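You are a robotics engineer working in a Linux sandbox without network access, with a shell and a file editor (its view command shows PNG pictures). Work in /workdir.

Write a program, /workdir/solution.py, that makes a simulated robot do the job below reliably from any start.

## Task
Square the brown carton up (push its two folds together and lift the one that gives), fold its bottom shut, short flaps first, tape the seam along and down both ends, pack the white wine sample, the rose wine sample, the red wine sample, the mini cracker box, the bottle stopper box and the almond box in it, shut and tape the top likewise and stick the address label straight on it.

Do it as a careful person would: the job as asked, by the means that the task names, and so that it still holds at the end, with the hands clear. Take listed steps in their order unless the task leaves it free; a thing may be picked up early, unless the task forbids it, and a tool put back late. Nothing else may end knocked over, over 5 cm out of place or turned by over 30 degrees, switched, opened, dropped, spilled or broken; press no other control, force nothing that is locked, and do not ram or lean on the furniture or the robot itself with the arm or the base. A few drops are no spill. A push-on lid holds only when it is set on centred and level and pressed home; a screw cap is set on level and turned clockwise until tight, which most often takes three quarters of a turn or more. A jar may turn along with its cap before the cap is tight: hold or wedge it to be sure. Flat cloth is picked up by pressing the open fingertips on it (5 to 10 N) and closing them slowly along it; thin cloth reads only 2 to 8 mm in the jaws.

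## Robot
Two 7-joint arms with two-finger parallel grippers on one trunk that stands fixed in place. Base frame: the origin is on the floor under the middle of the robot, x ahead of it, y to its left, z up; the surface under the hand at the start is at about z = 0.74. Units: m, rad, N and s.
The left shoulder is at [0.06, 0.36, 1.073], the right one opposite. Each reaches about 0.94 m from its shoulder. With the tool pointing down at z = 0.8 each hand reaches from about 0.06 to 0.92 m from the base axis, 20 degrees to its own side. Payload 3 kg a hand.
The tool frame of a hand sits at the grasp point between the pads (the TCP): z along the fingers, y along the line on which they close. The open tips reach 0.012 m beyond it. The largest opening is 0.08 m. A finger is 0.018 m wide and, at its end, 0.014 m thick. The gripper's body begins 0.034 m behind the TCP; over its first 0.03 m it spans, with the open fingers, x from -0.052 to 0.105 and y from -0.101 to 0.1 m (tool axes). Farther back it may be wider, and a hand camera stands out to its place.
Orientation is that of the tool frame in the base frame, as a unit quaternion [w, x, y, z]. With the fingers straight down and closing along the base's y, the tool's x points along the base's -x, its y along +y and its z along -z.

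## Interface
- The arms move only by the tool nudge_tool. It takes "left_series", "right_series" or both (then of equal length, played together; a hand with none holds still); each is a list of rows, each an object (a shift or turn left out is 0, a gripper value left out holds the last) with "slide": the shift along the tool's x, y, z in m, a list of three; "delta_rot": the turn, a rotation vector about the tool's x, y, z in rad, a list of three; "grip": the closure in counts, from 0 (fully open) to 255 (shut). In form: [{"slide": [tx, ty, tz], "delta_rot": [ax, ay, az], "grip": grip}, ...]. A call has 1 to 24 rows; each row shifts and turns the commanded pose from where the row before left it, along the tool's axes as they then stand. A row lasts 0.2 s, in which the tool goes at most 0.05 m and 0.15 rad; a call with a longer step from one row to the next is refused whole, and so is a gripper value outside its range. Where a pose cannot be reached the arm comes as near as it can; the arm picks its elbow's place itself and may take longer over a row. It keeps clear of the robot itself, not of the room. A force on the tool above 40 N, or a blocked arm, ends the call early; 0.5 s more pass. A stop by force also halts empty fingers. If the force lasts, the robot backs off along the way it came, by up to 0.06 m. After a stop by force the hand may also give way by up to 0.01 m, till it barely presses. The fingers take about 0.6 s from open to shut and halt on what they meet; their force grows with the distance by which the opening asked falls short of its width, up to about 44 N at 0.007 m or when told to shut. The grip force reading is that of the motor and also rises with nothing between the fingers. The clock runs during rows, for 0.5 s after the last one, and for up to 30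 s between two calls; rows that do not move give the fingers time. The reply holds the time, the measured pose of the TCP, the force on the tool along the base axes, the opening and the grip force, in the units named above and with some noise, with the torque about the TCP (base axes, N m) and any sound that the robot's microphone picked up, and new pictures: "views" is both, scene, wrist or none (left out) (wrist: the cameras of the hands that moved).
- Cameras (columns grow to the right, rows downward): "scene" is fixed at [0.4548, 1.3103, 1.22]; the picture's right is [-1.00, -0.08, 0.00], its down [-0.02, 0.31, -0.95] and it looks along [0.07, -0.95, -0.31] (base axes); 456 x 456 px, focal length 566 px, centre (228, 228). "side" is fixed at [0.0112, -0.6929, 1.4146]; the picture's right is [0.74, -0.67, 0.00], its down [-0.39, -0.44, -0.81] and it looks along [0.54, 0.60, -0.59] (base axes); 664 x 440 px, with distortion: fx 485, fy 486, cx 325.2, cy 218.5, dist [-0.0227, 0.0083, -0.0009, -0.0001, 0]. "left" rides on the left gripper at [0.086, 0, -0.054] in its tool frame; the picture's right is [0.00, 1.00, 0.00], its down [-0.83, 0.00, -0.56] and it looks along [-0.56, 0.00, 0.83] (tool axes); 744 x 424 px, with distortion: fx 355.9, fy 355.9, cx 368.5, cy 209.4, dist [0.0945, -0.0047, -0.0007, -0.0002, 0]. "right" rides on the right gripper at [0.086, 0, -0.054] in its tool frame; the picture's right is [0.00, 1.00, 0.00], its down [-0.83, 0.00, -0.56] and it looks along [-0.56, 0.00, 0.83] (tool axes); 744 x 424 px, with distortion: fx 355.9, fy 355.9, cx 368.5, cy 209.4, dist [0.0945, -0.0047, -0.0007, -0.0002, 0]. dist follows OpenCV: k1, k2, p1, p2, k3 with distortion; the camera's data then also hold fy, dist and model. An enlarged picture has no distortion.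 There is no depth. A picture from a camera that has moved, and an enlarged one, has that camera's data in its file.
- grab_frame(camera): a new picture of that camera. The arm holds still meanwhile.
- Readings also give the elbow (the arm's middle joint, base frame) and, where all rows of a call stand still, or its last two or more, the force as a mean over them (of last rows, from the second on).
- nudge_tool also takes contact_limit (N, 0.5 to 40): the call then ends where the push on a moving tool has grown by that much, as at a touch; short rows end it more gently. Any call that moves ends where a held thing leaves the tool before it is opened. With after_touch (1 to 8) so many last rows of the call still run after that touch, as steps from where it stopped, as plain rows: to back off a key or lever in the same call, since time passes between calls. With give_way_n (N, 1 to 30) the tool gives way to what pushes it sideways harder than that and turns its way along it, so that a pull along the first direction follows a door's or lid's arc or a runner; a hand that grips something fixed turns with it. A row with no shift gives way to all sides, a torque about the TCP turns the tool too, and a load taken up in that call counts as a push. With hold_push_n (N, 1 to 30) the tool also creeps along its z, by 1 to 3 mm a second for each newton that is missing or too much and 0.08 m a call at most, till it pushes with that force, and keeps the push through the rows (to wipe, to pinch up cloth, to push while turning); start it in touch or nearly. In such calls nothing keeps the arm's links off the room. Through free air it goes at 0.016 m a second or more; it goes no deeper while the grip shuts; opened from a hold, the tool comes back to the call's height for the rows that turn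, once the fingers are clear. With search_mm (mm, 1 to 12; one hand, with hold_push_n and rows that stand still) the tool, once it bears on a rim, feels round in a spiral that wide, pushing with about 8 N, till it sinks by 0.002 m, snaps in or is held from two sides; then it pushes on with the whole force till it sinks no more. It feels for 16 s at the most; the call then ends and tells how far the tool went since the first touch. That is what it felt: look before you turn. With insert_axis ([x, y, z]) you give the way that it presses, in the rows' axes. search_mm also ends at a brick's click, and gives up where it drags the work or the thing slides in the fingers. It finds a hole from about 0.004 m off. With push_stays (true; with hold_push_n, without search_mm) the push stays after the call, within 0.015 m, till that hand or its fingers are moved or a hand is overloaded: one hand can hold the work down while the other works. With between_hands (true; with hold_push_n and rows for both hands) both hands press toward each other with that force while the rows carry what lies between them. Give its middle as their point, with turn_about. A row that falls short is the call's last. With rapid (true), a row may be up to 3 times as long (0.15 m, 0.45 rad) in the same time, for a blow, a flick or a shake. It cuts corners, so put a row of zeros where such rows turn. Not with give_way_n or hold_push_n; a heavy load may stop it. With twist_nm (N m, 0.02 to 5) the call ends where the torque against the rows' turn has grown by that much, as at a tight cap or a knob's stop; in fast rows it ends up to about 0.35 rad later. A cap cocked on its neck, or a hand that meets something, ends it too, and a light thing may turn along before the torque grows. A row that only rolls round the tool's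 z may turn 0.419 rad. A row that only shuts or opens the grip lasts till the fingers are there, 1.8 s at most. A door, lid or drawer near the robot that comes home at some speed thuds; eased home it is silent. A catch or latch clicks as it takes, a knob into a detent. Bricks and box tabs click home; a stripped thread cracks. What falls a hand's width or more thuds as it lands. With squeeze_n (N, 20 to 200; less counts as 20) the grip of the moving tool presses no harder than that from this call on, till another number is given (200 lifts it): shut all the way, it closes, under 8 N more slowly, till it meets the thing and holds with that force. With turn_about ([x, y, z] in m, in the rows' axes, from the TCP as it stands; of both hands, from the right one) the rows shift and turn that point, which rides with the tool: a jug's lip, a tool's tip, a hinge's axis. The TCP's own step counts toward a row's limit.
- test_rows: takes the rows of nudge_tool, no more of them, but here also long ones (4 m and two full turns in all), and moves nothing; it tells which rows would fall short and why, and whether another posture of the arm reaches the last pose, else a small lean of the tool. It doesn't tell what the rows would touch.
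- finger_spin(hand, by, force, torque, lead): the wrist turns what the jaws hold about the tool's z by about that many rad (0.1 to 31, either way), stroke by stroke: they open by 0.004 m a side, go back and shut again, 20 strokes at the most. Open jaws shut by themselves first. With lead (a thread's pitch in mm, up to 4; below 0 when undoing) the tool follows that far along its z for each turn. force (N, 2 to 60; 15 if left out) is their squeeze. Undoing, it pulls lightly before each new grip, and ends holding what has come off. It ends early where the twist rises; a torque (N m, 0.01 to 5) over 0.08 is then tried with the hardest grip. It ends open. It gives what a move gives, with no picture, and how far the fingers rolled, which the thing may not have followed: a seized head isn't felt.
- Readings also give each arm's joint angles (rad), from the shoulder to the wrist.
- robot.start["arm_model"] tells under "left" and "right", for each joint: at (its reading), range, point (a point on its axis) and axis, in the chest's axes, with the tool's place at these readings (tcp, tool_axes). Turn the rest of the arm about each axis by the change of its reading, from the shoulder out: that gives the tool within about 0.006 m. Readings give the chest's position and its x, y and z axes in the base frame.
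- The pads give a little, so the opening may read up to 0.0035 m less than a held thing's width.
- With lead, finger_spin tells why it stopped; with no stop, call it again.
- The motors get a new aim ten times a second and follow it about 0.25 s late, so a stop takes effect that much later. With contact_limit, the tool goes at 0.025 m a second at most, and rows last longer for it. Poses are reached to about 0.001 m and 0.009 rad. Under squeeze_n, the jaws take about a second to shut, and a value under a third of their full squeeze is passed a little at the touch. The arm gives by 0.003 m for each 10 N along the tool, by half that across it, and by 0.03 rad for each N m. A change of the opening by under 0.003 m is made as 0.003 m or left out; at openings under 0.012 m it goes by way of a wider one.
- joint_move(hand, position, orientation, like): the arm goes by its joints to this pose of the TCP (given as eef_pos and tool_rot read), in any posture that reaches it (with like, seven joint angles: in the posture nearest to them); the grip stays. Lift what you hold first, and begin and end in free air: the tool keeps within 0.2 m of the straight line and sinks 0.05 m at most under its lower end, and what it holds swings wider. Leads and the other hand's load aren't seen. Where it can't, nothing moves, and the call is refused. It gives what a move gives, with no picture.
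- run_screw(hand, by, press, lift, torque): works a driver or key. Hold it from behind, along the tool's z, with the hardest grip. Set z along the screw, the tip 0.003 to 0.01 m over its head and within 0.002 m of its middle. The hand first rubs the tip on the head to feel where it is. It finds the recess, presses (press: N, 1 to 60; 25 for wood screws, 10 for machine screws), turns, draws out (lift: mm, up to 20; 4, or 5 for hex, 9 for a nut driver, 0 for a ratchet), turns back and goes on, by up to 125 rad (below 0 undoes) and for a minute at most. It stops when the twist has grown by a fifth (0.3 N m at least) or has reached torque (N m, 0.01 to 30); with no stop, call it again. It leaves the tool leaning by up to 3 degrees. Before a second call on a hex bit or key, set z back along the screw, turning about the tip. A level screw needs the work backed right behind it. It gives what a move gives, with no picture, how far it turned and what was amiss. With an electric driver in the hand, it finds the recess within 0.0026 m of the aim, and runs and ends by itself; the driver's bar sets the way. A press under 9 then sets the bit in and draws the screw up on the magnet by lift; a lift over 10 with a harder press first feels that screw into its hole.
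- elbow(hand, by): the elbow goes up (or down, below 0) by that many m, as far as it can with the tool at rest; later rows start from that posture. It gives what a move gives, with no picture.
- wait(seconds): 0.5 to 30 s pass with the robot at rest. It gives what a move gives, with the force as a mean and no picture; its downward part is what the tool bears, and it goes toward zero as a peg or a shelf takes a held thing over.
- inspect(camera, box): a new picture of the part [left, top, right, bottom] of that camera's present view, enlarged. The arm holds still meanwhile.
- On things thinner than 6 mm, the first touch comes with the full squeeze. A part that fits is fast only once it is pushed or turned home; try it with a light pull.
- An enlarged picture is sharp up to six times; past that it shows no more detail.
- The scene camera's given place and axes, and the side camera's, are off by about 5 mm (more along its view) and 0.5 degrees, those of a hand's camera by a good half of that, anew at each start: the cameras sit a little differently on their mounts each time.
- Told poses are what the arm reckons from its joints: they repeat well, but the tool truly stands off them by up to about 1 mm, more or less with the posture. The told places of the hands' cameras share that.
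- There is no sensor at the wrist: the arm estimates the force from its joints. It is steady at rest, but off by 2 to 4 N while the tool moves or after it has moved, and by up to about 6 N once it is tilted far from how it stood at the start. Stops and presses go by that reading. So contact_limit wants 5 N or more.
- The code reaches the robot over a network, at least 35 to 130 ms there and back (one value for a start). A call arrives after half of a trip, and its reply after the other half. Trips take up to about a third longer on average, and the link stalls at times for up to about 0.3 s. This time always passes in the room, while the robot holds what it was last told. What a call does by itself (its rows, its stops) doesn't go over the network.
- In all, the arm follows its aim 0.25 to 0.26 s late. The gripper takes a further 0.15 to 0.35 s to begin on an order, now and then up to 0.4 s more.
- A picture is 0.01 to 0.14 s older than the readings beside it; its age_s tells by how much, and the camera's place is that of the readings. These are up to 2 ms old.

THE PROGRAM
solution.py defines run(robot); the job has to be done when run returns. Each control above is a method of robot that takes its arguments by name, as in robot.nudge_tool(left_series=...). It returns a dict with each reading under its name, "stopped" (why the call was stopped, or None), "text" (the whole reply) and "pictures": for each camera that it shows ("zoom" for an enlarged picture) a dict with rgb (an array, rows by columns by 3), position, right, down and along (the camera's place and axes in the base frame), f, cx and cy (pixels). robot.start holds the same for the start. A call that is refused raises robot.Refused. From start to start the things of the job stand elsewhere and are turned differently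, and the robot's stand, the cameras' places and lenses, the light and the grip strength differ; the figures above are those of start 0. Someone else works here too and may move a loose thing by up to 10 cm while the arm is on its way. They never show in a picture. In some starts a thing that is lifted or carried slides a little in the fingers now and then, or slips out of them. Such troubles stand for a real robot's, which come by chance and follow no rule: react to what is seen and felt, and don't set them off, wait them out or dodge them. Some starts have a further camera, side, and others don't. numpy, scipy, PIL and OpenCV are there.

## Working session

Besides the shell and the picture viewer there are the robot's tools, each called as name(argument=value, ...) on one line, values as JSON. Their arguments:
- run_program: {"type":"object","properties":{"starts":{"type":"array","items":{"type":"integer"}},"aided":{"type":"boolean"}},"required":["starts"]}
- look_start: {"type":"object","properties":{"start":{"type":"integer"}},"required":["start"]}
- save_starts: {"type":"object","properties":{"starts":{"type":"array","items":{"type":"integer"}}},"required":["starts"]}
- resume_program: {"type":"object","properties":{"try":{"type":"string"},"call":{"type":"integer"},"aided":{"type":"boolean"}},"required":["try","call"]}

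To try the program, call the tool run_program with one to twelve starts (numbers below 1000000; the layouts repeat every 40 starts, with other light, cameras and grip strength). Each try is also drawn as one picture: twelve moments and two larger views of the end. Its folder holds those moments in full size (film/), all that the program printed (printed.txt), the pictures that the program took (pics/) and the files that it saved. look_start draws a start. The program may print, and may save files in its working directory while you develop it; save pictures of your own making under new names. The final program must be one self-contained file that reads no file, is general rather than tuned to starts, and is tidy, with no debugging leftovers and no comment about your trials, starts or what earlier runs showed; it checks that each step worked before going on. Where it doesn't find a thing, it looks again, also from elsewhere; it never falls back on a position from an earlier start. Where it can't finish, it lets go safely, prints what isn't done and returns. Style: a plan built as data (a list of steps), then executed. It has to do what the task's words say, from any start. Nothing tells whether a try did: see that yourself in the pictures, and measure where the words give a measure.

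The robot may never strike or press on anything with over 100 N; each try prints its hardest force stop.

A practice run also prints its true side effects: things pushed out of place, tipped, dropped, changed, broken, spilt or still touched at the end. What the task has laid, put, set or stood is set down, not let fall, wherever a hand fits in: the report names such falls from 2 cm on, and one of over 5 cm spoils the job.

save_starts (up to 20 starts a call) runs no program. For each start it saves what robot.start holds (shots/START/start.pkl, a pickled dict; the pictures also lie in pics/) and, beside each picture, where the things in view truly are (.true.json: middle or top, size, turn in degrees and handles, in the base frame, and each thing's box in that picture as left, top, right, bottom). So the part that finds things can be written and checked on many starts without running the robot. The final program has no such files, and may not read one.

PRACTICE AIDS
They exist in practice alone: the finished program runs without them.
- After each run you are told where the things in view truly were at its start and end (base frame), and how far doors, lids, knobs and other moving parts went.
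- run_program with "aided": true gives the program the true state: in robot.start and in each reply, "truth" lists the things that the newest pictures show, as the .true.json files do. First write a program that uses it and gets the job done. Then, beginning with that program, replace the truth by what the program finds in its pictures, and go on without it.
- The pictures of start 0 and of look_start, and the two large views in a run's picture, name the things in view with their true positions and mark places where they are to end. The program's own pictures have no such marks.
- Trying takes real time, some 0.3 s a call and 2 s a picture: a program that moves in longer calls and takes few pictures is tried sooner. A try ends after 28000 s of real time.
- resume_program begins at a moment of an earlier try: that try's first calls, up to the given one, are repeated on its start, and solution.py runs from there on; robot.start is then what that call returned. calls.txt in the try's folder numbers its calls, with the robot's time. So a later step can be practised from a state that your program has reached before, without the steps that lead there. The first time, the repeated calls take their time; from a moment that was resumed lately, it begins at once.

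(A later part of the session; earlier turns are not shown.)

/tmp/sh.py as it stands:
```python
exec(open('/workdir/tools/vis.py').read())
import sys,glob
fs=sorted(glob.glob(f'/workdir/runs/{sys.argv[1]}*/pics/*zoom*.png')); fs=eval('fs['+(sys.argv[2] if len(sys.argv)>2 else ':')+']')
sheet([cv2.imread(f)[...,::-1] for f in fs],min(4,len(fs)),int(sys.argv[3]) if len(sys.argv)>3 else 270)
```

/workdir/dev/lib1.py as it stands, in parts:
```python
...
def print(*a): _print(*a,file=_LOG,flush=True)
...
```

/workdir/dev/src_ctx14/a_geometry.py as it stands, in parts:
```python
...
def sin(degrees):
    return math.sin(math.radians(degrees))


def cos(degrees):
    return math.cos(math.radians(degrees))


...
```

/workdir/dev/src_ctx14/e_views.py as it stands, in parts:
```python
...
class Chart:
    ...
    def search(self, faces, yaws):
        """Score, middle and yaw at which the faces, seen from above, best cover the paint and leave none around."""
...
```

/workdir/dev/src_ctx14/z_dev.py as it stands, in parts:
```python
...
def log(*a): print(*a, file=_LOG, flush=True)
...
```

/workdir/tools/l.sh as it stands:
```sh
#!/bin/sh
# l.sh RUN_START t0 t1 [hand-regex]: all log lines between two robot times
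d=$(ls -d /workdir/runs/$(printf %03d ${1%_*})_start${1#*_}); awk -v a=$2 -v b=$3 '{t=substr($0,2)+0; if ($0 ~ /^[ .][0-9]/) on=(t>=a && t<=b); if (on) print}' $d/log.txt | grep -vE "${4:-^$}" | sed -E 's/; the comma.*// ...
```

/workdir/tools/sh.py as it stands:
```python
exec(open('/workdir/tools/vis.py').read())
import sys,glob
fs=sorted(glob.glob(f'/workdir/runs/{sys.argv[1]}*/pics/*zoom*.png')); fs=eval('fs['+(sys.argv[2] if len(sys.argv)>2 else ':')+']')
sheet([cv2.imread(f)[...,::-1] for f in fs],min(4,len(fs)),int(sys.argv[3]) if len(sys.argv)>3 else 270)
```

```bash
cd /workdir && cat src/h_square.py src/l_label.py
```

```text
# ---------------------------------------------------------------- squaring the carton up
# The flat carton's length points at the fold that gives; its bottom flaps are then on the right.

def drag_way(blank, goal, cost):
    """Places through which the flat carton goes to a goal, turning where the cost of the room it takes is least."""
    yaws = np.append(blank.yaw, span(blank.yaw, blank.yaw + wrap(goal.yaw - blank.yaw), 8))

    def way(via):
        first, last = ([a + (b - a) * share for share in span(0, 1, 0.03 / (0.001 + np.linalg.norm(b - a)))]
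                       for a, b in ((blank.middle, via), (via, goal.middle)))
        stops = [(p, yaws[0]) for p in first] + [(via, yaw) for yaw in yaws[1:]] + [(p, yaws[-1]) for p in last]
        return [Place(*stop, blank.shape) for stop in stops]

    def trouble(via):
        detour = np.linalg.norm(via - blank.middle) + np.linalg.norm(via - goal.middle)
        return cost(np.vstack(list(map(place_balls, way(via))))) + 0.1 * detour

    vias = (blank.middle + goal.middle) / 2 + grid(np.linspace(-0.09, 0.09, 7), np.linspace(-0.06, 0.06, 5), 0)
    return way(min(vias, key=trouble))


def dragging_points(way):
    """For each hand, its fingertip's points on the flat carton along as much of a way as the arms can follow."""
    def followed(along, across, first):
        points = []
        for place in way:
            angle = first + place.yaw - way[0].yaw
            pair = [place.at(along, across) + 0.115 * SIDE[hand] * heading(angle) for hand in HANDS]
            if abs(angle - 90) > 30 or max(map(stretch, HANDS, pair)) > 0.77 or (np.abs(place.inner(pair)) > (0.16, 0.125, 1)).any():
                break
            points.append(pair)
        return points

    choices = sorted(grid(np.linspace(-0.12, 0.12, 13), np.linspace(-0.1, 0.1, 11), range(62, 119, 7)),
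                     key=lambda choice: math.hypot(*choice[:2]) + 0.0003 * abs(choice[2] - 90))
    points = max((followed(*choice) for choice in choices), key=len)
    if len(points) < 2:
        raise Trouble("the carton is out of reach")
    return dict(zip(HANDS, zip(*points)))


def drag_carton(job):
    """Slides and turns the flat carton, under a fingertip of each hand, to where the hands have room at its folds."""
    rig = job.rig

    def poses(part, height):
        return {hand: [(p + height * UP, leaning(SIDE[hand] * ACROSS, 5, SIDE[hand] * ACROSS)) for p in points[hand][part]]
                for hand in HANDS}

    for _ in range(6):
        blank = job.eyes.locate("carton", *job.eyes.watch(Place(job.box.middle, 0), *HANDS))
        if np.linalg.norm(blank.middle - job.flat.middle) < 0.008 and abs(wrap(blank.yaw - job.flat.yaw)) < 3:
            return blank
        points = dragging_points([blank] + drag_way(blank, job.flat, job.crowding))
        rig.grip({LEFT: 0, RIGHT: 0})
        rig.follow(poses(slice(1), 0.2))
        rig.follow(poses(slice(1), 0.036), pace=0.02)
        rig.follow(poses(slice(1), 0.018), pace=0.002, pressing=True)
        rig.follow(poses(slice(1, None), 0.018), pace=0.008, pressing=True)
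        rig.follow(poses(slice(-1, None), 0.26))
    raise Trouble("the carton does not slide")


def stop_pose(blank, angle=0):
    """The left hand that stops one fold, leaning back as the wall beside it rises to an angle."""
    height, lean = (np.interp(angle, [35, 60, 104], values) for values in ([0.0143, 0.0155, 0.038], [3, 8, 20]))
    return blank.at(-0.22, 0, height), leaning(-blank.along, lean, -blank.along)


def push_pose(blank):
    """The right hand, ready to push at the fold that gives."""
    return blank.at(0.223, 0, 0.014), leaning(-blank.along, 5, blank.along)


def corner_pose(hinge, x, angle, press):
    """The lifting hand on the rising corner, when the wall under it stands at an angle on its hinge."""
    rotation = leaning(-x, np.interp(angle, [32, 70, 95], [5, 40, 45]), x)
    corner = hinge + (0.17 - press) * (x * cos(angle) + UP * sin(angle)) + 0.002 * UP
    return corner + rotation @ vec(0.0095, 0, np.interp(angle, [32, 60], [-0.004, 0.002])), rotation


def foot_slide(angle):
    """How far the carton's foot has slid away from the stop when its walls stand at an angle."""
    return np.interp(angle, [55, 70, 90, 104, 134], [0, 0.017, 0.032, 0.045, 0.091])


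def raising_pose(hinge, x, angle):
    return corner_pose(hinge + foot_slide(angle) * x, x, angle, np.interp(angle, [105, 125], [0.004, 0.002]))


def tipping_way(tube):
    """The right hand's way to the upper bottom flap of the lying carton (three poses), and on till it hangs."""
    x, y = tube.along, tube.across
    p, rotation = tube.at(0, -0.115), aimed(y, x)
    tipped = [(p + UP * np.interp(a, [0, 20, 50, 90], [0.06, 0.14, 0.2, 0.16]) + y * 0.1 * a / 90, turn(-x, a) @ rotation)
              for a in (0, 10, 20, 35, 50, 70, 90)]
    return [(p - 0.06 * y + 0.12 * UP, turn(-x, 40) @ rotation), (p - 0.05 * y, rotation), (p, rotation)] + tipped


def squaring_stage(blank):
    stop, push = moved(stop_pose(blank), -0.008 * blank.along), moved(push_pose(blank), 0.004 * blank.along)
    raising = [raising_pose(blank.at(0.015), blank.along, angle) for angle in (32, 70, 104, 120, 134)]
    return Stage([(RIGHT, 0.048, [moved(push, 0.1 * UP), push, *raising]),
                  (RIGHT, 0.048, tipping_way(Place(blank.at(0.02, 0, 0.17), blank.yaw))), (LEFT, 0.048, [stop])],
                 [place_balls(blank)])


def come_to_folds(rig, blank, stop, push):
    wide = {LEFT: moved(stop, -0.012 * blank.along), RIGHT: moved(push, 0.007 * blank.along)}
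    rig.grip({LEFT: 0.048, RIGHT: 0.048})
    rig.swing(RIGHT, (at_height(push[0], 1.035), push[1]), push, *squaring_stage(blank).ways[0][2][2:])
    rig.swing(LEFT, moved(stop, 0.28 * UP), stop)
    rig.follow({hand: [moved(wide[hand], 0.05 * UP)] for hand in HANDS})
    rig.follow({LEFT: [wide[LEFT], stop], RIGHT: [wide[RIGHT], push]}, pace=0.004)


def squeeze_folds(rig, blank):
    """Pushes the folds together and lifts the one that gives to 32 degrees. Tells where the wall under it is hinged."""
    x = blank.along
    if not rig.shift(RIGHT, -0.045 * x, pace=0.002, touch=8):
        raise Trouble("the folds were not met")
    rig.shift(RIGHT, -0.008 * x + 0.006 * UP, pace=0.002, pressing=True)
    for _ in range(3):
        rig.shift(RIGHT, -0.003 * x, pace=0.002, pressing=True)
    fold = rig.pose(RIGHT)[0], push_pose(blank)[1]
    rig.move(RIGHT, *(moved(fold, 0.17 * (x * (cos(a) - cos(5)) + UP * (sin(a) - sin(5))) - x * 0.008 * (1 - a / 34))
                      for a in span(5, 32, 3.3)), pressing=True)
    return at_height(rig.pose(LEFT)[0], TABLE + 0.003) + 0.25 * x


def raise_fold(rig, blank, hinge, angle):
    """Takes the walls from an angle well past upright, holds them there and lets them spring back to square."""
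    x, angles = blank.along, span(angle, 104, 3)
    rig.follow({RIGHT: [raising_pose(hinge, x, a) for a in angles], LEFT: [stop_pose(blank, a) for a in angles]}, pressing=True)
    rig.shift(LEFT, -0.01 * x + 0.02 * UP, -0.1 * x + 0.15 * UP, -0.05 * x + 0.1 * UP)
    rig.move(RIGHT, *(raising_pose(hinge, x, a) for a in span(104, 134, 3)), pressing=True)
    rig.wait(3)
    rig.move(RIGHT, *(corner_pose(hinge + 0.089 * x, x, a, np.interp(a, [100, 130], [-0.003, 0])) for a in span(134, 78, 3)),
             pressing=True)
    rig.shift(RIGHT, 0.05 * x + 0.05 * UP, 0.08 * UP)


def square_up(job):
    rig, eyes = job.rig, job.eyes
    tube, angle = eyes.tube(job.box) if job.squeezed else (None, 0)
    if angle < 7:
        blank = drag_carton(job)
        come_to_folds(rig, blank, stop_pose(blank), push_pose(blank))
        job.squeezed = True
        raise_fold(rig, blank, squeeze_folds(rig, blank), 32)
    elif angle < 72:
        hinge = at_height(tube.at(0.107 - 0.17 * cos(angle) - foot_slide(angle)), TABLE + 0.003)
        blank = eyes.places["carton"] = Place(at_height(hinge - 0.022 * tube.along, TABLE), tube.yaw, job.box.shape)
        corner = raising_pose(hinge, tube.along, angle)
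        clear_items(job, busy_room(squaring_stage(blank)), [item.name for item in ITEMS])
        come_to_folds(rig, blank, stop_pose(blank, angle), moved(corner, 0.035 * tube.along))
        rig.move(RIGHT, corner, pace=0.003, pressing=True)
        raise_fold(rig, blank, hinge, angle)
    job.tube, angle = eyes.tube(job.box)
    if angle < 72:
        raise Trouble("the carton does not stay open")


def stand_up(job):
    rig, spot = job.rig, job.spot
    tube, job.tube = job.tube or job.eyes.tube(job.box)[0], None
    over, before, grasp, *tipping = tipping_way(tube)
    down = spot.at(-0.01, -WIDTH / 2, 0.065), aimed(-UP, -spot.along)
    rig.grip({LEFT: OPEN, RIGHT: 0.048})
    rig.rest(LEFT)
    rig.swing(RIGHT, over, before, grasp, *tipping, down)
    rig.move(RIGHT, before)
    rig.move(RIGHT, grasp, pace=0.02)
    rig.grip({RIGHT: 0}, squeeze=200)
    try:
        if rig.width(RIGHT) < 0.0012:
            raise Trouble("the flap was not caught")
        rig.move(RIGHT, *tipping, moved(down, 0.075 * UP), moved(down, 0.015 * UP), gently=True, pace=0.03, swing=0.1)
        rig.move(RIGHT, moved(down, -0.008 * UP), pace=0.002, touch=6)
    finally:
        rig.grip({RIGHT: 0.03})
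    job.eyes.places["carton"] = spot
    rig.shift(RIGHT, 0.1 * UP)


# ---------------------------------------------------------------- the label
# The right hand pinches the label's overhanging end at its right corner.

PINCH = vec(-0.046, -0.026, 0.075)
LAYING = [(0.057, 0.16, 80), (0.045, 0.108, 80), (0.04, 0.097, 78), (0.012, 0.08, 70), (-0.016, 0.05, 65), (-0.031, 0.025, 60)]


def pinch_rotation(place, skew, pitch, hang):
    """The hand on a label that lies like a place; with hang, the label's far end points that much down."""
    way = heading(place.yaw + 90 - skew)
    return turn(place.across, hang) @ aimed(way * cos(pitch) - UP * sin(pitch), np.cross(UP, way))


def peeling_way(label, skew):
    """The way to the label's corner (three poses), and on till it is peeled off upward and hangs."""
    corner = PINCH - 0.00015 * abs(skew) * AHEAD

    def peeled(length, hang, pitch):
        return label.at(*corner + length * vec(1 - cos(hang), 0, sin(hang))), pinch_rotation(label, skew, pitch, hang)

    pinch = peeled(0, 0, 25)
    aside = moved(pinch, -0.045 * heading(label.yaw + 90 - skew))
    top = Place(peeled(0.1, 90, 0)[0] + 0.1 * UP - np.clip(label.middle[0] - 0.55, 0, 0.05) * AHEAD, label.yaw / 2)
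    return [moved(aside, 0.15 * UP), aside, pinch, peeled(0.015, 25, 20), peeled(0.034, 40, 5),
            peeled(0.06, 55, 0), peeled(0.115, 65, 0), (top.middle, pinch_rotation(top, skew, 0, 90))]


def peeling_skew(rig, label):
    return max((0, 20, -15, 35), key=lambda skew: min(rig.comfort(RIGHT, peeling_way(label, skew)), 0.2))


def laying_way(box, skew):
    """The way that sets the hanging label's far end on the right long flap and rolls it down toward the robot."""
    return [(box.at(along, PINCH[1] - FLAP / 2, up + 0.002), pinch_rotation(box, skew, 0, hang)) for along, up, hang in LAYING]


def laying_stage(box):
    way = laying_way(box, 0)
    return Stage([(RIGHT, 0.02, [way[0], way[-1], moved(way[-1], -0.03 * box.across)])])


def label_work(job):
    label = job.eyes.places["label"]
    return Stage([(RIGHT, 0.03, peeling_way(label, peeling_skew(job.rig, label))), *laying_stage(job.box).ways])


def peel_label(job):
    rig, eyes = job.rig, job.eyes
    rig.grip({RIGHT: 0.027})
    rig.swing(RIGHT, (eyes.places["label"].at(up=0.28) - 0.06 * AHEAD, aimed(-UP, -AHEAD)))
    label = eyes.locate("label", eyes.view(RIGHT))
    skew = peeling_skew(rig, label)
    above, aside, pinch, *peeling, hanging = way = peeling_way(label, skew)
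    rig.swing(RIGHT, *way, *laying_way(job.box, skew)[::5])
    rig.move(RIGHT, aside)
    rig.move(RIGHT, pinch, pace=0.01)
    rig.grip({RIGHT: 0.012})
    rig.move(RIGHT, *peeling[:2], pace=0.004)
    rig.grip({RIGHT: 0}, squeeze=200)
    rig.move(RIGHT, *peeling[2:], pace=0.006)
    job.pinch = skew
    rig.move(RIGHT, hanging, gently=True, pace=0.02)


def lay_label(job):
    rig, box = job.rig, job.box
    way = laying_way(box, job.pinch)
    rig.move(RIGHT, *way[:2], gently=True, pace=0.02)
    rig.move(RIGHT, *way[2:], pace=0.004)
    rig.grip({RIGHT: 0.02})
    job.pinch = None
    rig.shift(RIGHT, -0.03 * box.across, pace=0.004)
    rig.shift(RIGHT, -0.04 * box.across + 0.2 * UP)


def stick_label(job):
    job.eyes.box(HANDS, SHUT)
    if job.eyes.stuck_label():
        return
    if job.pinch is None:
        peel_label(job)
    lay_label(job)
    if not job.eyes.stuck_label():
        raise Trouble("the label is not on the box")


def press_label(job):
    """Dabs the whole label down with the fingertips."""
    rig, box = job.rig, job.box

    def seen():
        label = job.eyes.stuck_label()
        if not label:
            raise Trouble("the label is not on the box")
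        return Place(at_height(label.middle, UPRIGHT), box.yaw + wrap(label.yaw - box.yaw, 180))

    def dab(along, up):
        return laid.at(along, 0, TIP + up), aimed(-UP, -laid.along)

    laid = seen()
    rig.swing(RIGHT, dab(0.046, 0.18), dab(0.046, 0), dab(-0.046, 0))
    for opening in (0.008, 0.042):
        rig.grip({RIGHT: opening})
        rig.move(RIGHT, dab(0.046, 0.03))
        rig.move(RIGHT, *(dab(along, up) for along in np.linspace(0.046, -0.046, 5)
                          for up in (0.016, 0.008, 0.004, 0.002, 0, 0, 0.016)), pressing=True)
    rig.rise(RIGHT, FREE)
    skew = seen().yaw - box.yaw
    log('    label skew %.1f' % skew); label_report(box)  # dev
    if abs(skew) > 10:
        raise Trouble(f"the label is {abs(skew):.0f} degrees askew")
```

```bash
cd /workdir && sh tools/l.sh 100_16 165 215 | head -50; echo; sh tools/l.sh 100_2 1010 1075 | head -60; python3 tools/sh.py 100 : 250
```

```text
 166.2 l [0.504 0.282 1.12 ] jm [0.1 -0.34 -0.02 2.33 0.28 1.15 -1.6 ] 
 168.2 r [0.504 -0.259 1.121] jm [0.09 -0.33 0.04 2.32 0.3 1.14 -1.57] 
. find carton 0.87 0.97 148 [0.579 0.0384 108.8912]
 CMP carton [0.579 0.038] -71 err [1 -3] -0.1 
.170.3 l [0.504 0.281 1.12 ] e [0 0 0] 0.00 F [0 1 -1] w0.048 
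.170.3 r [0.504 -0.259 1.12 ] e [0 0 0] 0.01 F [-1 -1 1] w0.048 
 172.3 r [0.651 -0.173 1.035] jm [-0.02 0.26 0.38 1.84 -0.21 1.07 -1.45] 
 173.9 l [0.508 0.246 1.034] jm [0.14 -0.23 0.1 2.43 0.08 0.91 -1.06] 
.175.7 l [0.504 0.258 0.804] e [0 0 0] 0.00 F [0 1 0] w0.048 
.175.7 r [0.654 -0.179 0.806] e [1 0 2] 0.00 F [1 -2 2] w0.048 
.179.5 l [0.508 0.246 0.755] e [0 0 1] 0.01 F [0 0 -1] w0.048 
.179.5 r [0.65 -0.173 0.753] e [-1 0 -1] 0.00 F [0 -2 3] w0.048 
 181.0 r [0.649 -0.167 0.753] e [13 -37 0] 0.00 F [0 0 2] w0.048 row 4 (right hand): changed by as muc
.182.6 r [0.646 -0.162 0.758] e [0 -2 -1] 0.00 F [0 0 0] w0.048 
.183.6 r [0.645 -0.158 0.758] e [0 -2 -1] 0.00 F [0 0 0] w0.048 
.184.6 r [0.645 -0.157 0.758] e [1 -3 -1] 0.00 F [1 -2 0] w0.048 
 185.6 r [0.644 -0.156 0.758] e [1 -4 -1] 0.00 F [2 -6 1] w0.048 
 188.0 l [0.506 0.249 0.755] e [-1 3 0] 0.01 F [-4 9 0] w0.048 
 188.0 r [0.638 -0.137 0.834] e [2 -5 0] 0.01 F [3 -9 2] w0.048 
 193.5 l [0.509 0.255 0.778] e [1 9 0] 0.04 F [-2 6 -1] w0.048 row 24 (right hand): passed its limit
 193.5 r [0.6 -0.011 0.929] e [8 -11 17] 0.01 F [5 -4 6] w0.048 row 24 (right hand): passed its limit
TROUBLE stopped in row 24 (right hand): passed its limit at 42 N (the readings are from after th @square_up:1470 raise_fold:1454 follow:295
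.195.8 l [0.504 0.266 0.805] e [0 -1 0] 0.02 F [0 1 -1] w0.048 
.195.8 r [0.592 0.012 0.949] e [-1 2 -1] 0.00 F [3 -1 0] w0.048 
.197.3 r [0.591 0.013 1.06 ] e [0 1 0] 0.00 F [3 0 0] w0.048 
 200.0 r [0.42 -0.46 1.14] jm [-0.25 -0.59 -0.02 2.46 -0.01 1.27 -0.26] 
.202.9 l [0.505 0.266 1.06 ] e [0 0 0] 0.00 F [0 1 -1] w0.048 
 207.6 l [0.42 0.46 1.14] jm [-0.25 -0.59 -0.01 2.46 -0.01 1.26 -0.26] 
 210.3 l [0.58 0.307 1.12 ] jm [0.04 -0.11 -0.02 2.09 0.28 1.18 -1.66] 
 212.8 r [0.579 -0.231 1.12 ] jm [0.14 -0.09 0.03 2.07 0.29 1.14 -1.53] 
 carton [0.5989 -0.0097 -71.4651 24.2347] 273 0.94 [0. 0.]
 CMP tube [0.599 -0.01 ] -71 err [2 2] 0.5 angle 24
 awkward []
.214.3 l [0.58 0.308 1.12 ] e [0 1 0] 0.00 F [1 0 0] w0.048 
.214.3 r [0.579 -0.232 1.12 ] e [0 -1 0] 0.00 F [0 0 0] w0.048 

 1010.3 r [0.388 0.083 0.943] jm [0.58 0.15 0.37 2.3 -0.3 0.59 0.92] 
 1014.0 r [0.506 -0.112 1.12 ] jm [0.48 -0.22 -0.03 2.23 0.26 1. -1.13] 
 tape -1 [45 45 43 47 61 60 42 39 38 36 34 37] [28 26 24 23 23 21 21 20 21 21 20 10 12 18 19]
== gun2 1014 16:34
== label 1014 16:34
 carton [0.5376 0.156 -6.8847 0.0719 90. 89.8308 90. 90.4793] 324 1.00 [0. 0.]
 CMP box [0.538 0.156] -7 err [1 0] 0.0 l90 r90 f90 b90 w90 z0.843
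. find label 0.05 0.18 108 [0.4703 0.287 -8.5882]
.1018.6 r [0.506 -0.111 1.12 ] e [0 0 0] 0.00 F [-1 0 -1] w0.027 
 1021.0 r [0.448 -0.447 1.02 ] jm [0.33 -0.46 -0.54 2.62 -0.28 0.94 0. ] 
. find label 0.72 1.00 79 [0.5087 -0.4475 -8.2902]
 CMP label [0.509 -0.448] -8 err [1 0] -0.3 
 1024.2 r [0.453 -0.511 0.966] jm [-0.16 0.22 -0.6 2.28 0.92 1.64 -1.08] 
 1025.9 r [0.453 -0.509 0.814] e [0 2 -1] 0.01 F [-2 -4 0] w0.027 row 4 (right hand): passed its limit 
TROUBLE stopped in row 4 (right hand): passed its limit at 40 N (the readings are from after the @stick_label:2091 peel_label:2065 move:325 
.1028.2 l [0.57 0.432 1.149] e [0 0 0] 0.00 F [2 0 -1] w0.080 
.1028.2 r [0.449 -0.538 0.826] e [0 -1 0] 0.01 F [-2 -4 1] w0.027 
 1032.1 l [0.42 0.46 1.14] jm [-0.2 -0.58 -0.06 2.46 -0.04 1.27 -0.24] 
.1033.9 r [0.448 -0.538 1.06 ] e [0 0 0] 0.01 F [-2 -3 -1] w0.027 
 1035.8 r [0.419 -0.46 1.141] jm [-0.26 -0.58 -0.01 2.46 -0.01 1.27 -0.26] 
 1039.0 l [0.57 0.423 1.119] jm [0.04 -0.09 -0.24 2.04 0.24 1.28 -1.97] 
 1041.2 r [0.505 -0.112 1.121] jm [0.44 -0.22 0. 2.23 0.26 1. -1.14] 
 carton [0.5376 0.1563 -6.8296 0.1597 90. 88.6057 90. 89.8585] 324 1.00 [0. 0.]
 CMP box [0.538 0.156] -7 err [1 0] 0.1 l90 r90 f90 b90 w90 z0.843
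. find label 0.04 0.18 108 [0.4701 0.2872 -8.7257]
.1042.8 r [0.505 -0.112 1.12 ] e [0 0 0] 0.00 F [-2 0 -2] w0.027 
 1045.2 r [0.448 -0.448 1.02 ] jm [0.33 -0.45 -0.55 2.61 -0.28 0.95 0. ] 
. find label 0.69 1.00 79 [0.5088 -0.4473 -8.2977]
 CMP label [0.509 -0.447] -8 err [1 1] -0.3 
 1048.3 r [0.453 -0.511 0.965] jm [-0.16 0.22 -0.6 2.28 0.92 1.64 -1.08] 
.1049.7 r [0.454 -0.51 0.815] e [1 1 0] 0.01 F [-2 -4 0] w0.027 
.1051.3 r [0.459 -0.466 0.815] e [0 0 0] 0.01 F [-3 -4 2] w0.027 
.1052.5 r [0.459 -0.467 0.815] e [0 0 1] 0.00 F [-3 -4 3] w0.012 
.1055.0 r [0.467 -0.468 0.837] e [0 -1 0] 0.01 F [-2 -6 0] w0.012 
.1056.0 r [0.468 -0.468 0.837] e [0 0 0] 0.00 F [-1 -6 -1] w0.000 
.1060.2 r [0.526 -0.475 0.919] e [0 1 0] 0.01 F [-2 -5 0] w0.000 
.1062.8 r [0.559 -0.481 1.015] e [1 0 0] 0.01 F [-3 -4 1] w0.000 
.1068.2 r [0.576 -0.093 1.007] e [-1 1 -1] 0.01 F [-2 -4 1] w0.000 
.1072.0 r [0.575 0.082 0.953] e [1 0 0] 0.01 F [-2 -5 3] w0.000 
```

View /workdir/view/a.png

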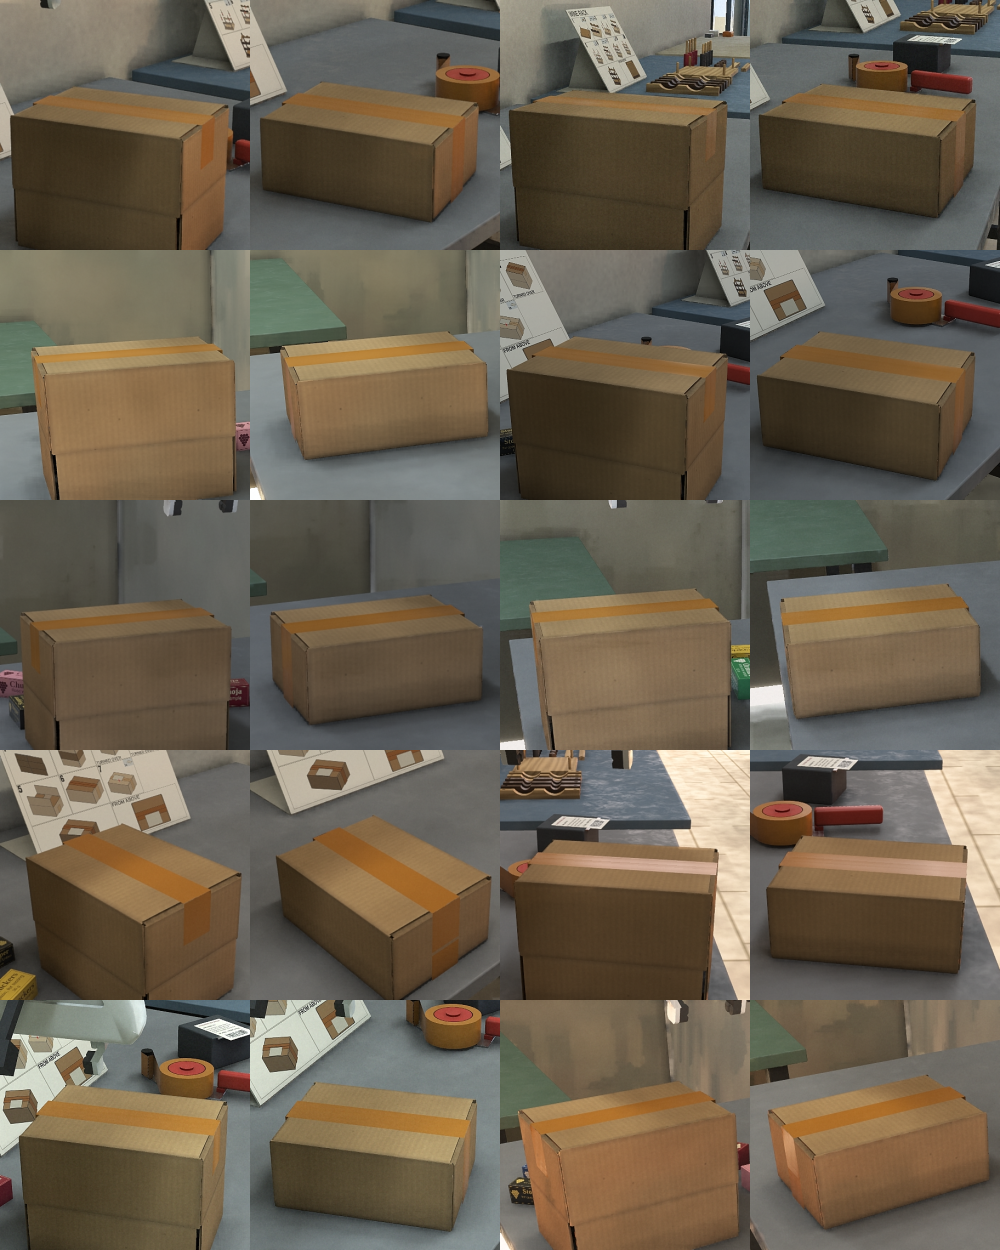

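```bash
cd /workdir; python3 - <<'P'
import glob,re
for d in sorted(glob.glob('/workdir/runs/100_start*')+glob.glob('/workdir/runs/092_start*')):
    L=open(d+'/log.txt').read().split('\n')
    i=next(k for k,l in enumerate(L) if l.startswith('== square'))
    out=[]
    for k in range(i,len(L)):
        l=L[k]
        if l.startswith('== stand'): break
        m=re.match(r'[ .]([\d.]+) l \[.* (0\.77\d|0\.78\d|0\.78 )\] e (\[.*\]) ([\d.]+) F (\[.*\]) w0.048',l)
        if m: out.append(re.sub(' +',' ',l[l.index('] e')+1:][:40]+' | '+L[k+1][L[k+1].index('] e')+1:][:42]))
    print(d[-11:],out)
P
```

```text
092_start12 [' e [ 0 -1 0] 0.00 F [-1 1 0] w0.048 | e [0 0 0] 0.00 F [0 0 2] w0.048 ', ' e [0 0 0] 0.00 F [ 0 1 -1] w0.048 | e [0 0 0] 0.00 F [-1 -1 2] w0.048 ', ' e [1 0 0] 0.00 F [0 1 0] w0.048 | e [0 0 1] 0.00 F [0 0 2] w0.048 ', ' e [ 5 16 1] 0.05 F [ 3 5 -2] w0.048 [ | e [ 0 -6 15] 0.01 F [-2 -3 7] w0.048 ro', ' e [ 0 0 -2] 0.01 F [ 0 0 -1] w0.048 | e [1 0 0] 0.00 F [-1 1 1] w0.048 ', ' e [2 8 0] 0.03 F [ 4 14 -2] w0.048 | e [ 1 -4 7] 0.01 F [-8 -8 18] w0.048 ', ' e [ 3 12 1] 0.04 F [ 6 22 -1] w0.048 | e [ 1 -4 15] 0.01 F [ -8 -12 34] w0.049 ', ' e [ 8 12 35] 0.03 F [ 0 1 10] w0.048 | e [-2 -7 18] 0.00 F [0 0 1] w0.048 row 5', ' e [0 0 6] 0.01 F [-1 1 4] w0.048 row | e [-1 -2 3] 0.01 F [ 1 -1 0] w0.048 ro', ' e [ 0 -2 6] 0.00 F [ 1 -1 1] w0.048 | e [ 0 -1 5] 0.01 F [0 0 1] w0.048 row 6']
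092_start18 [' e [-1 -1 1] 0.01 F [-2 0 0] w0.048 | e [ 0 0 -1] 0.00 F [ 0 -1 1] w0.048 ', ' e [0 0 0] 0.01 F [ 0 3 -4] w0.048 | e [1 0 2] 0.01 F [-2 -1 2] w0.048 ']
092_start21 [' e [ 1 0 -1] 0.00 F [-2 1 0] w0.048 | e [-1 -1 0] 0.00 F [ 0 -1 -1] w0.048 ', ' e [ 0 0 -1] 0.00 F [-2 4 -1] w0.048 | e [0 1 2] 0.01 F [-2 -4 3] w0.048 ']
092_start23 [' e [1 0 1] 0.00 F [ 0 -1 1] w0.048 | e [0 0 0] 0.01 F [0 0 0] w0.048 ', ' e [ 0 0 -1] 0.00 F [ 0 0 -2] w0.048 | e [0 0 0] 0.00 F [ 0 0 -2] w0.048 ', ' e [0 1 1] 0.01 F [-1 -1 0] w0.048 | e [-1 -1 0] 0.00 F [0 1 0] w0.048 ', ' e [ 1 -1 0] 0.00 F [-1 -1 0] w0.048 | e [0 0 0] 0.00 F [-1 0 -1] w0.048 ', ' e [0 1 1] 0.00 F [-1 -2 1] w0.048 | e [-1 0 0] 0.00 F [ 0 0 -1] w0.048 ', ' e [ 0 0 -2] 0.02 F [-2 7 -2] w0.048 | e [ 0 2 11] 0.02 F [ 1 0 20] w0.048 ']
092_start24 [' e [0 0 0] 0.00 F [-1 0 -2] w0.048 | e [0 1 1] 0.00 F [-1 1 1] w0.048 ', ' e [0 0 0] 0.00 F [-1 2 -3] w0.048 | e [1 0 5] 0.01 F [-2 1 8] w0.048 ']
092_start25 [' e [1 0 0] 0.01 F [ 0 0 -2] w0.048 | e [-1 0 0] 0.00 F [ 1 -2 1] w0.048 ', ' e [1 0 0] 0.00 F [ 1 1 -4] w0.048 | e [0 0 2] 0.01 F [ 0 -2 4] w0.048 ']
092_start27 [' e [-1 1 0] 0.01 F [0 1 0] w0.048 | e [-1 2 1] 0.00 F [0 0 0] w0.048 ', ' e [ 0 1 -1] 0.01 F [ 0 2 -2] w0.048 | e [0 0 2] 0.01 F [-2 -3 4] w0.048 ']
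092_start43 [' e [-1 -1 0] 0.00 F [-1 0 0] w0.048 | e [-1 0 0] 0.00 F [-1 0 0] w0.048 ', ' e [ 0 0 -1] 0.01 F [ 0 2 -2] w0.048 | e [0 0 2] 0.01 F [-1 -2 6] w0.049 ']
092_start47 [' e [0 0 0] 0.01 F [-1 -1 0] w0.048 | e [-1 1 -1] 0.00 F [-1 1 1] w0.048 ', ' e [ 0 0 -1] 0.01 F [ 0 1 -3] w0.048 | e [1 1 2] 0.01 F [ 0 -1 4] w0.048 ']
/092_start9 [' e [0 1 0] 0.00 F [-2 0 0] w0.048 | e [-1 0 -1] 0.00 F [0 0 0] w0.048 ', ' e [0 0 0] 0.00 F [ 1 0 -2] w0.048 | e [0 0 0] 0.00 F [ 0 -1 -1] w0.048 ', ' e [-1 0 0] 0.01 F [-2 0 0] w0.048 | e [0 1 0] 0.00 F [0 0 2] w0.048 ', ' e [-1 0 0] 0.00 F [ 0 1 -2] w0.048 | e [0 0 0] 0.00 F [ 0 0 -1] w0.048 ', ' e [-1 0 0] 0.00 F [-2 0 -1] w0.048 | e [0 1 0] 0.00 F [ 1 -1 1] w0.048 ', ' e [ 0 0 -1] 0.00 F [-3 1 -2] w0.048 | e [0 0 0] 0.00 F [ 0 -1 0] w0.048 ', ' e [0 0 0] 0.00 F [-1 -1 -1] w0.048 | e [0 0 1] 0.00 F [0 0 2] w0.048 ', ' e [ 0 -1 0] 0.01 F [-1 2 -4] w0.048 | e [0 0 2] 0.00 F [-1 -2 5] w0.048 ']
100_start10 [' e [1 0 0] 0.01 F [-3 3 0] w0.048 | e [ 0 -1 2] 0.00 F [ 0 -3 3] w0.048 ']
100_start11 [' e [ 0 0 -1] 0.01 F [-1 4 -4] w0.048 | e [0 0 2] 0.01 F [ 0 -1 7] w0.048 ']
100_start12 [' e [ 0 0 -1] 0.01 F [-1 1 -2] w0.048 | e [0 0 3] 0.01 F [-2 -1 6] w0.048 ']
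100_start13 [' e [ 1 0 -1] 0.01 F [ 1 1 -4] w0.048 | e [1 0 2] 0.01 F [ 1 -1 5] w0.048 ']
100_start16 [' e [1 9 0] 0.04 F [-2 6 -1] w0.048 row | e [ 8 -11 17] 0.01 F [ 5 -4 6] w0.048 ', ' e [1 5 0] 0.03 F [-4 15 -2] w0.048 | e [ 4 -2 10] 0.00 F [ 6 -8 20] w0.048 ', ' e [1 1 0] 0.02 F [-1 2 -2] w0.048 | e [1 1 2] 0.00 F [ 2 -1 7] w0.048 ']
/100_start2 [' e [ 0 1 -1] 0.00 F [ 2 1 -3] w0.048 | e [0 1 2] 0.01 F [-2 0 3] w0.048 ']
100_start25 [' e [ 0 0 -1] 0.00 F [ 1 2 -5] w0.048 | e [0 0 5] 0.01 F [-1 -1 8] w0.048 ']
/100_start5 [' e [ 0 1 -2] 0.01 F [-1 1 -3] w0.048 | e [-1 1 3] 0.01 F [ 1 -3 5] w0.048 ']
/100_start6 [' e [ 0 0 -1] 0.00 F [-1 2 -4] w0.048 | e [0 0 2] 0.01 F [ 4 -5 4] w0.048 ']
100_start68 [' e [ 0 0 -1] 0.00 F [1 2 0] w0.048 | e [ 0 -1 3] 0.01 F [1 0 5] w0.048 ']
```

```bash
cd /workdir && sh tools/l.sh 100_16 214 275 | head -70
```

```text
.214.3 l [0.58 0.308 1.12 ] e [0 1 0] 0.00 F [1 0 0] w0.048 
.214.3 r [0.579 -0.232 1.12 ] e [0 -1 0] 0.00 F [0 0 0] w0.048 
 216.1 r [0.646 -0.149 1.035] jm [-0.18 0.3 0.61 1.82 -0.3 1.09 -1.35] 
 218.4 l [0.507 0.265 1.034] jm [0.07 -0.24 0.13 2.44 0.09 0.91 -1.11] 
.220.2 l [0.501 0.277 0.804] e [-2 0 0] 0.00 F [-1 1 0] w0.048 
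.220.2 r [0.647 -0.156 0.868] e [-1 1 0] 0.01 F [0 0 0] w0.048 
.224.1 l [0.507 0.264 0.755] e [0 -1 1] 0.00 F [-1 0 1] w0.048 
.224.1 r [0.646 -0.151 0.818] e [0 -1 0] 0.00 F [1 -1 0] w0.048 
 227.3 l [0.505 0.269 0.755] e [-2 4 0] 0.01 F [-3 10 2] w0.048 
 227.3 r [0.638 -0.123 0.821] e [3 -6 3] 0.00 F [5 -12 6] w0.048 
 232.7 l [0.507 0.27 0.774] e [1 5 0] 0.03 F [-4 15 -2] w0.048 
 232.7 r [0.597 0.005 0.925] e [4 -2 10] 0.00 F [6 -8 20] w0.048 
.233.9 l [0.507 0.266 0.778] e [1 1 0] 0.02 F [-1 2 -2] w0.048 
 233.9 r [0.589 0.024 0.913] e [1 1 2] 0.00 F [2 -1 7] w0.048 
.237.4 l [0.458 0.418 1.046] e [2 1 -2] 0.01 F [0 0 -1] w0.048 
.240.1 r [0.578 0.054 0.872] e [0 1 1] 0.01 F [3 2 4] w0.048 
.248.1 r [0.626 -0.09 0.919] e [0 1 0] 0.01 F [1 0 1] w0.048 
.249.5 r [0.643 -0.138 1.049] e [1 0 0] 0.01 F [3 1 0] w0.048 
 255.3 l [0.576 0.327 1.12 ] jm [0. -0.12 -0.03 2.09 0.28 1.19 -1.7 ] 
 257.6 r [0.576 -0.214 1.12 ] jm [0.06 -0.1 0.13 2.08 0.3 1.13 -1.51] 
 carton [0.5775 0.0506 -70.474 86.1835] 323 0.93 [0. 0.]
 CMP tube [0.577 0.051] -70 err [1 -2] 0.5 angle 86
== stand 258 16:08
.260.3 l [0.577 0.327 1.12 ] e [0 0 0] 0.00 F [0 -1 -1] w0.080 
.260.3 r [0.576 -0.213 1.12 ] e [0 0 0] 0.00 F [0 1 -1] w0.048 
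 263.1 l [0.419 0.46 1.14 ] jm [-0.26 -0.59 -0.01 2.46 -0.01 1.27 -0.26] 
 266.6 r [0.412 -0.008 1.032] jm [0.89 -0.24 -0.14 2.58 -1.69 0.34 0.37] 
.268.2 r [0.422 -0.004 0.912] e [0 0 0] 0.00 F [5 2 0] w0.048 
.269.4 r [0.47 0.011 0.911] e [1 -1 0] 0.00 F [5 2 -2] w0.048 
 270.8 r [0.47 0.012 0.913] e [0 1 2] 0.01 F [4 0 6] w0.004 
```

```bash
cd /workdir && python3 - <<'P'
import glob,re,numpy as np
for d in sorted(glob.glob('/workdir/runs/100_start*')+glob.glob('/workdir/runs/092_start*')+glob.glob('/workdir/runs/090_start*')):
    L=open(d+'/log.txt').read().split('\n')
    i=next(k for k,l in enumerate(L) if l.startswith('== square'))
    def P(l): return np.array([float(x) for x in re.search(r'\[(.*?)\]',l)[1].split()])
    cm=None
    for k in range(i,len(L)):
        l=L[k]
        if 'CMP carton' in l: cm=l
        if 'changed by' in l and ' r ' in l:
            touch=P(l); c=P(cm); yaw=float(cm.split(']')[1].split()[0]); x=np.array([np.cos(np.radians(yaw)),np.sin(np.radians(yaw))])
            lp=P(next(L[j] for j in range(k,0,-1) if re.match(r'[ .][\d.]+ l ',L[j])))
            nxt=[re.sub(' +',' ',q[q.index('] e')+1:q.index(' w0')]) for q in L[k+1:k+9] if re.match(r'[ .][\d.]+ r ',q)]
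            print(d[-11:],'yaw',yaw,'left %.0f touch %.0f'%(1000*(lp[:2]-c)@x,1000*(touch[:2]-c)@x),cm.split('err')[1].strip(),'|',nxt[3],'|',nxt[4],'|',nxt[5]); break
P
```

```text
Traceback (most recent call last):
  File "<stdin>", line 14, in <module>
IndexError: list index out of range
```

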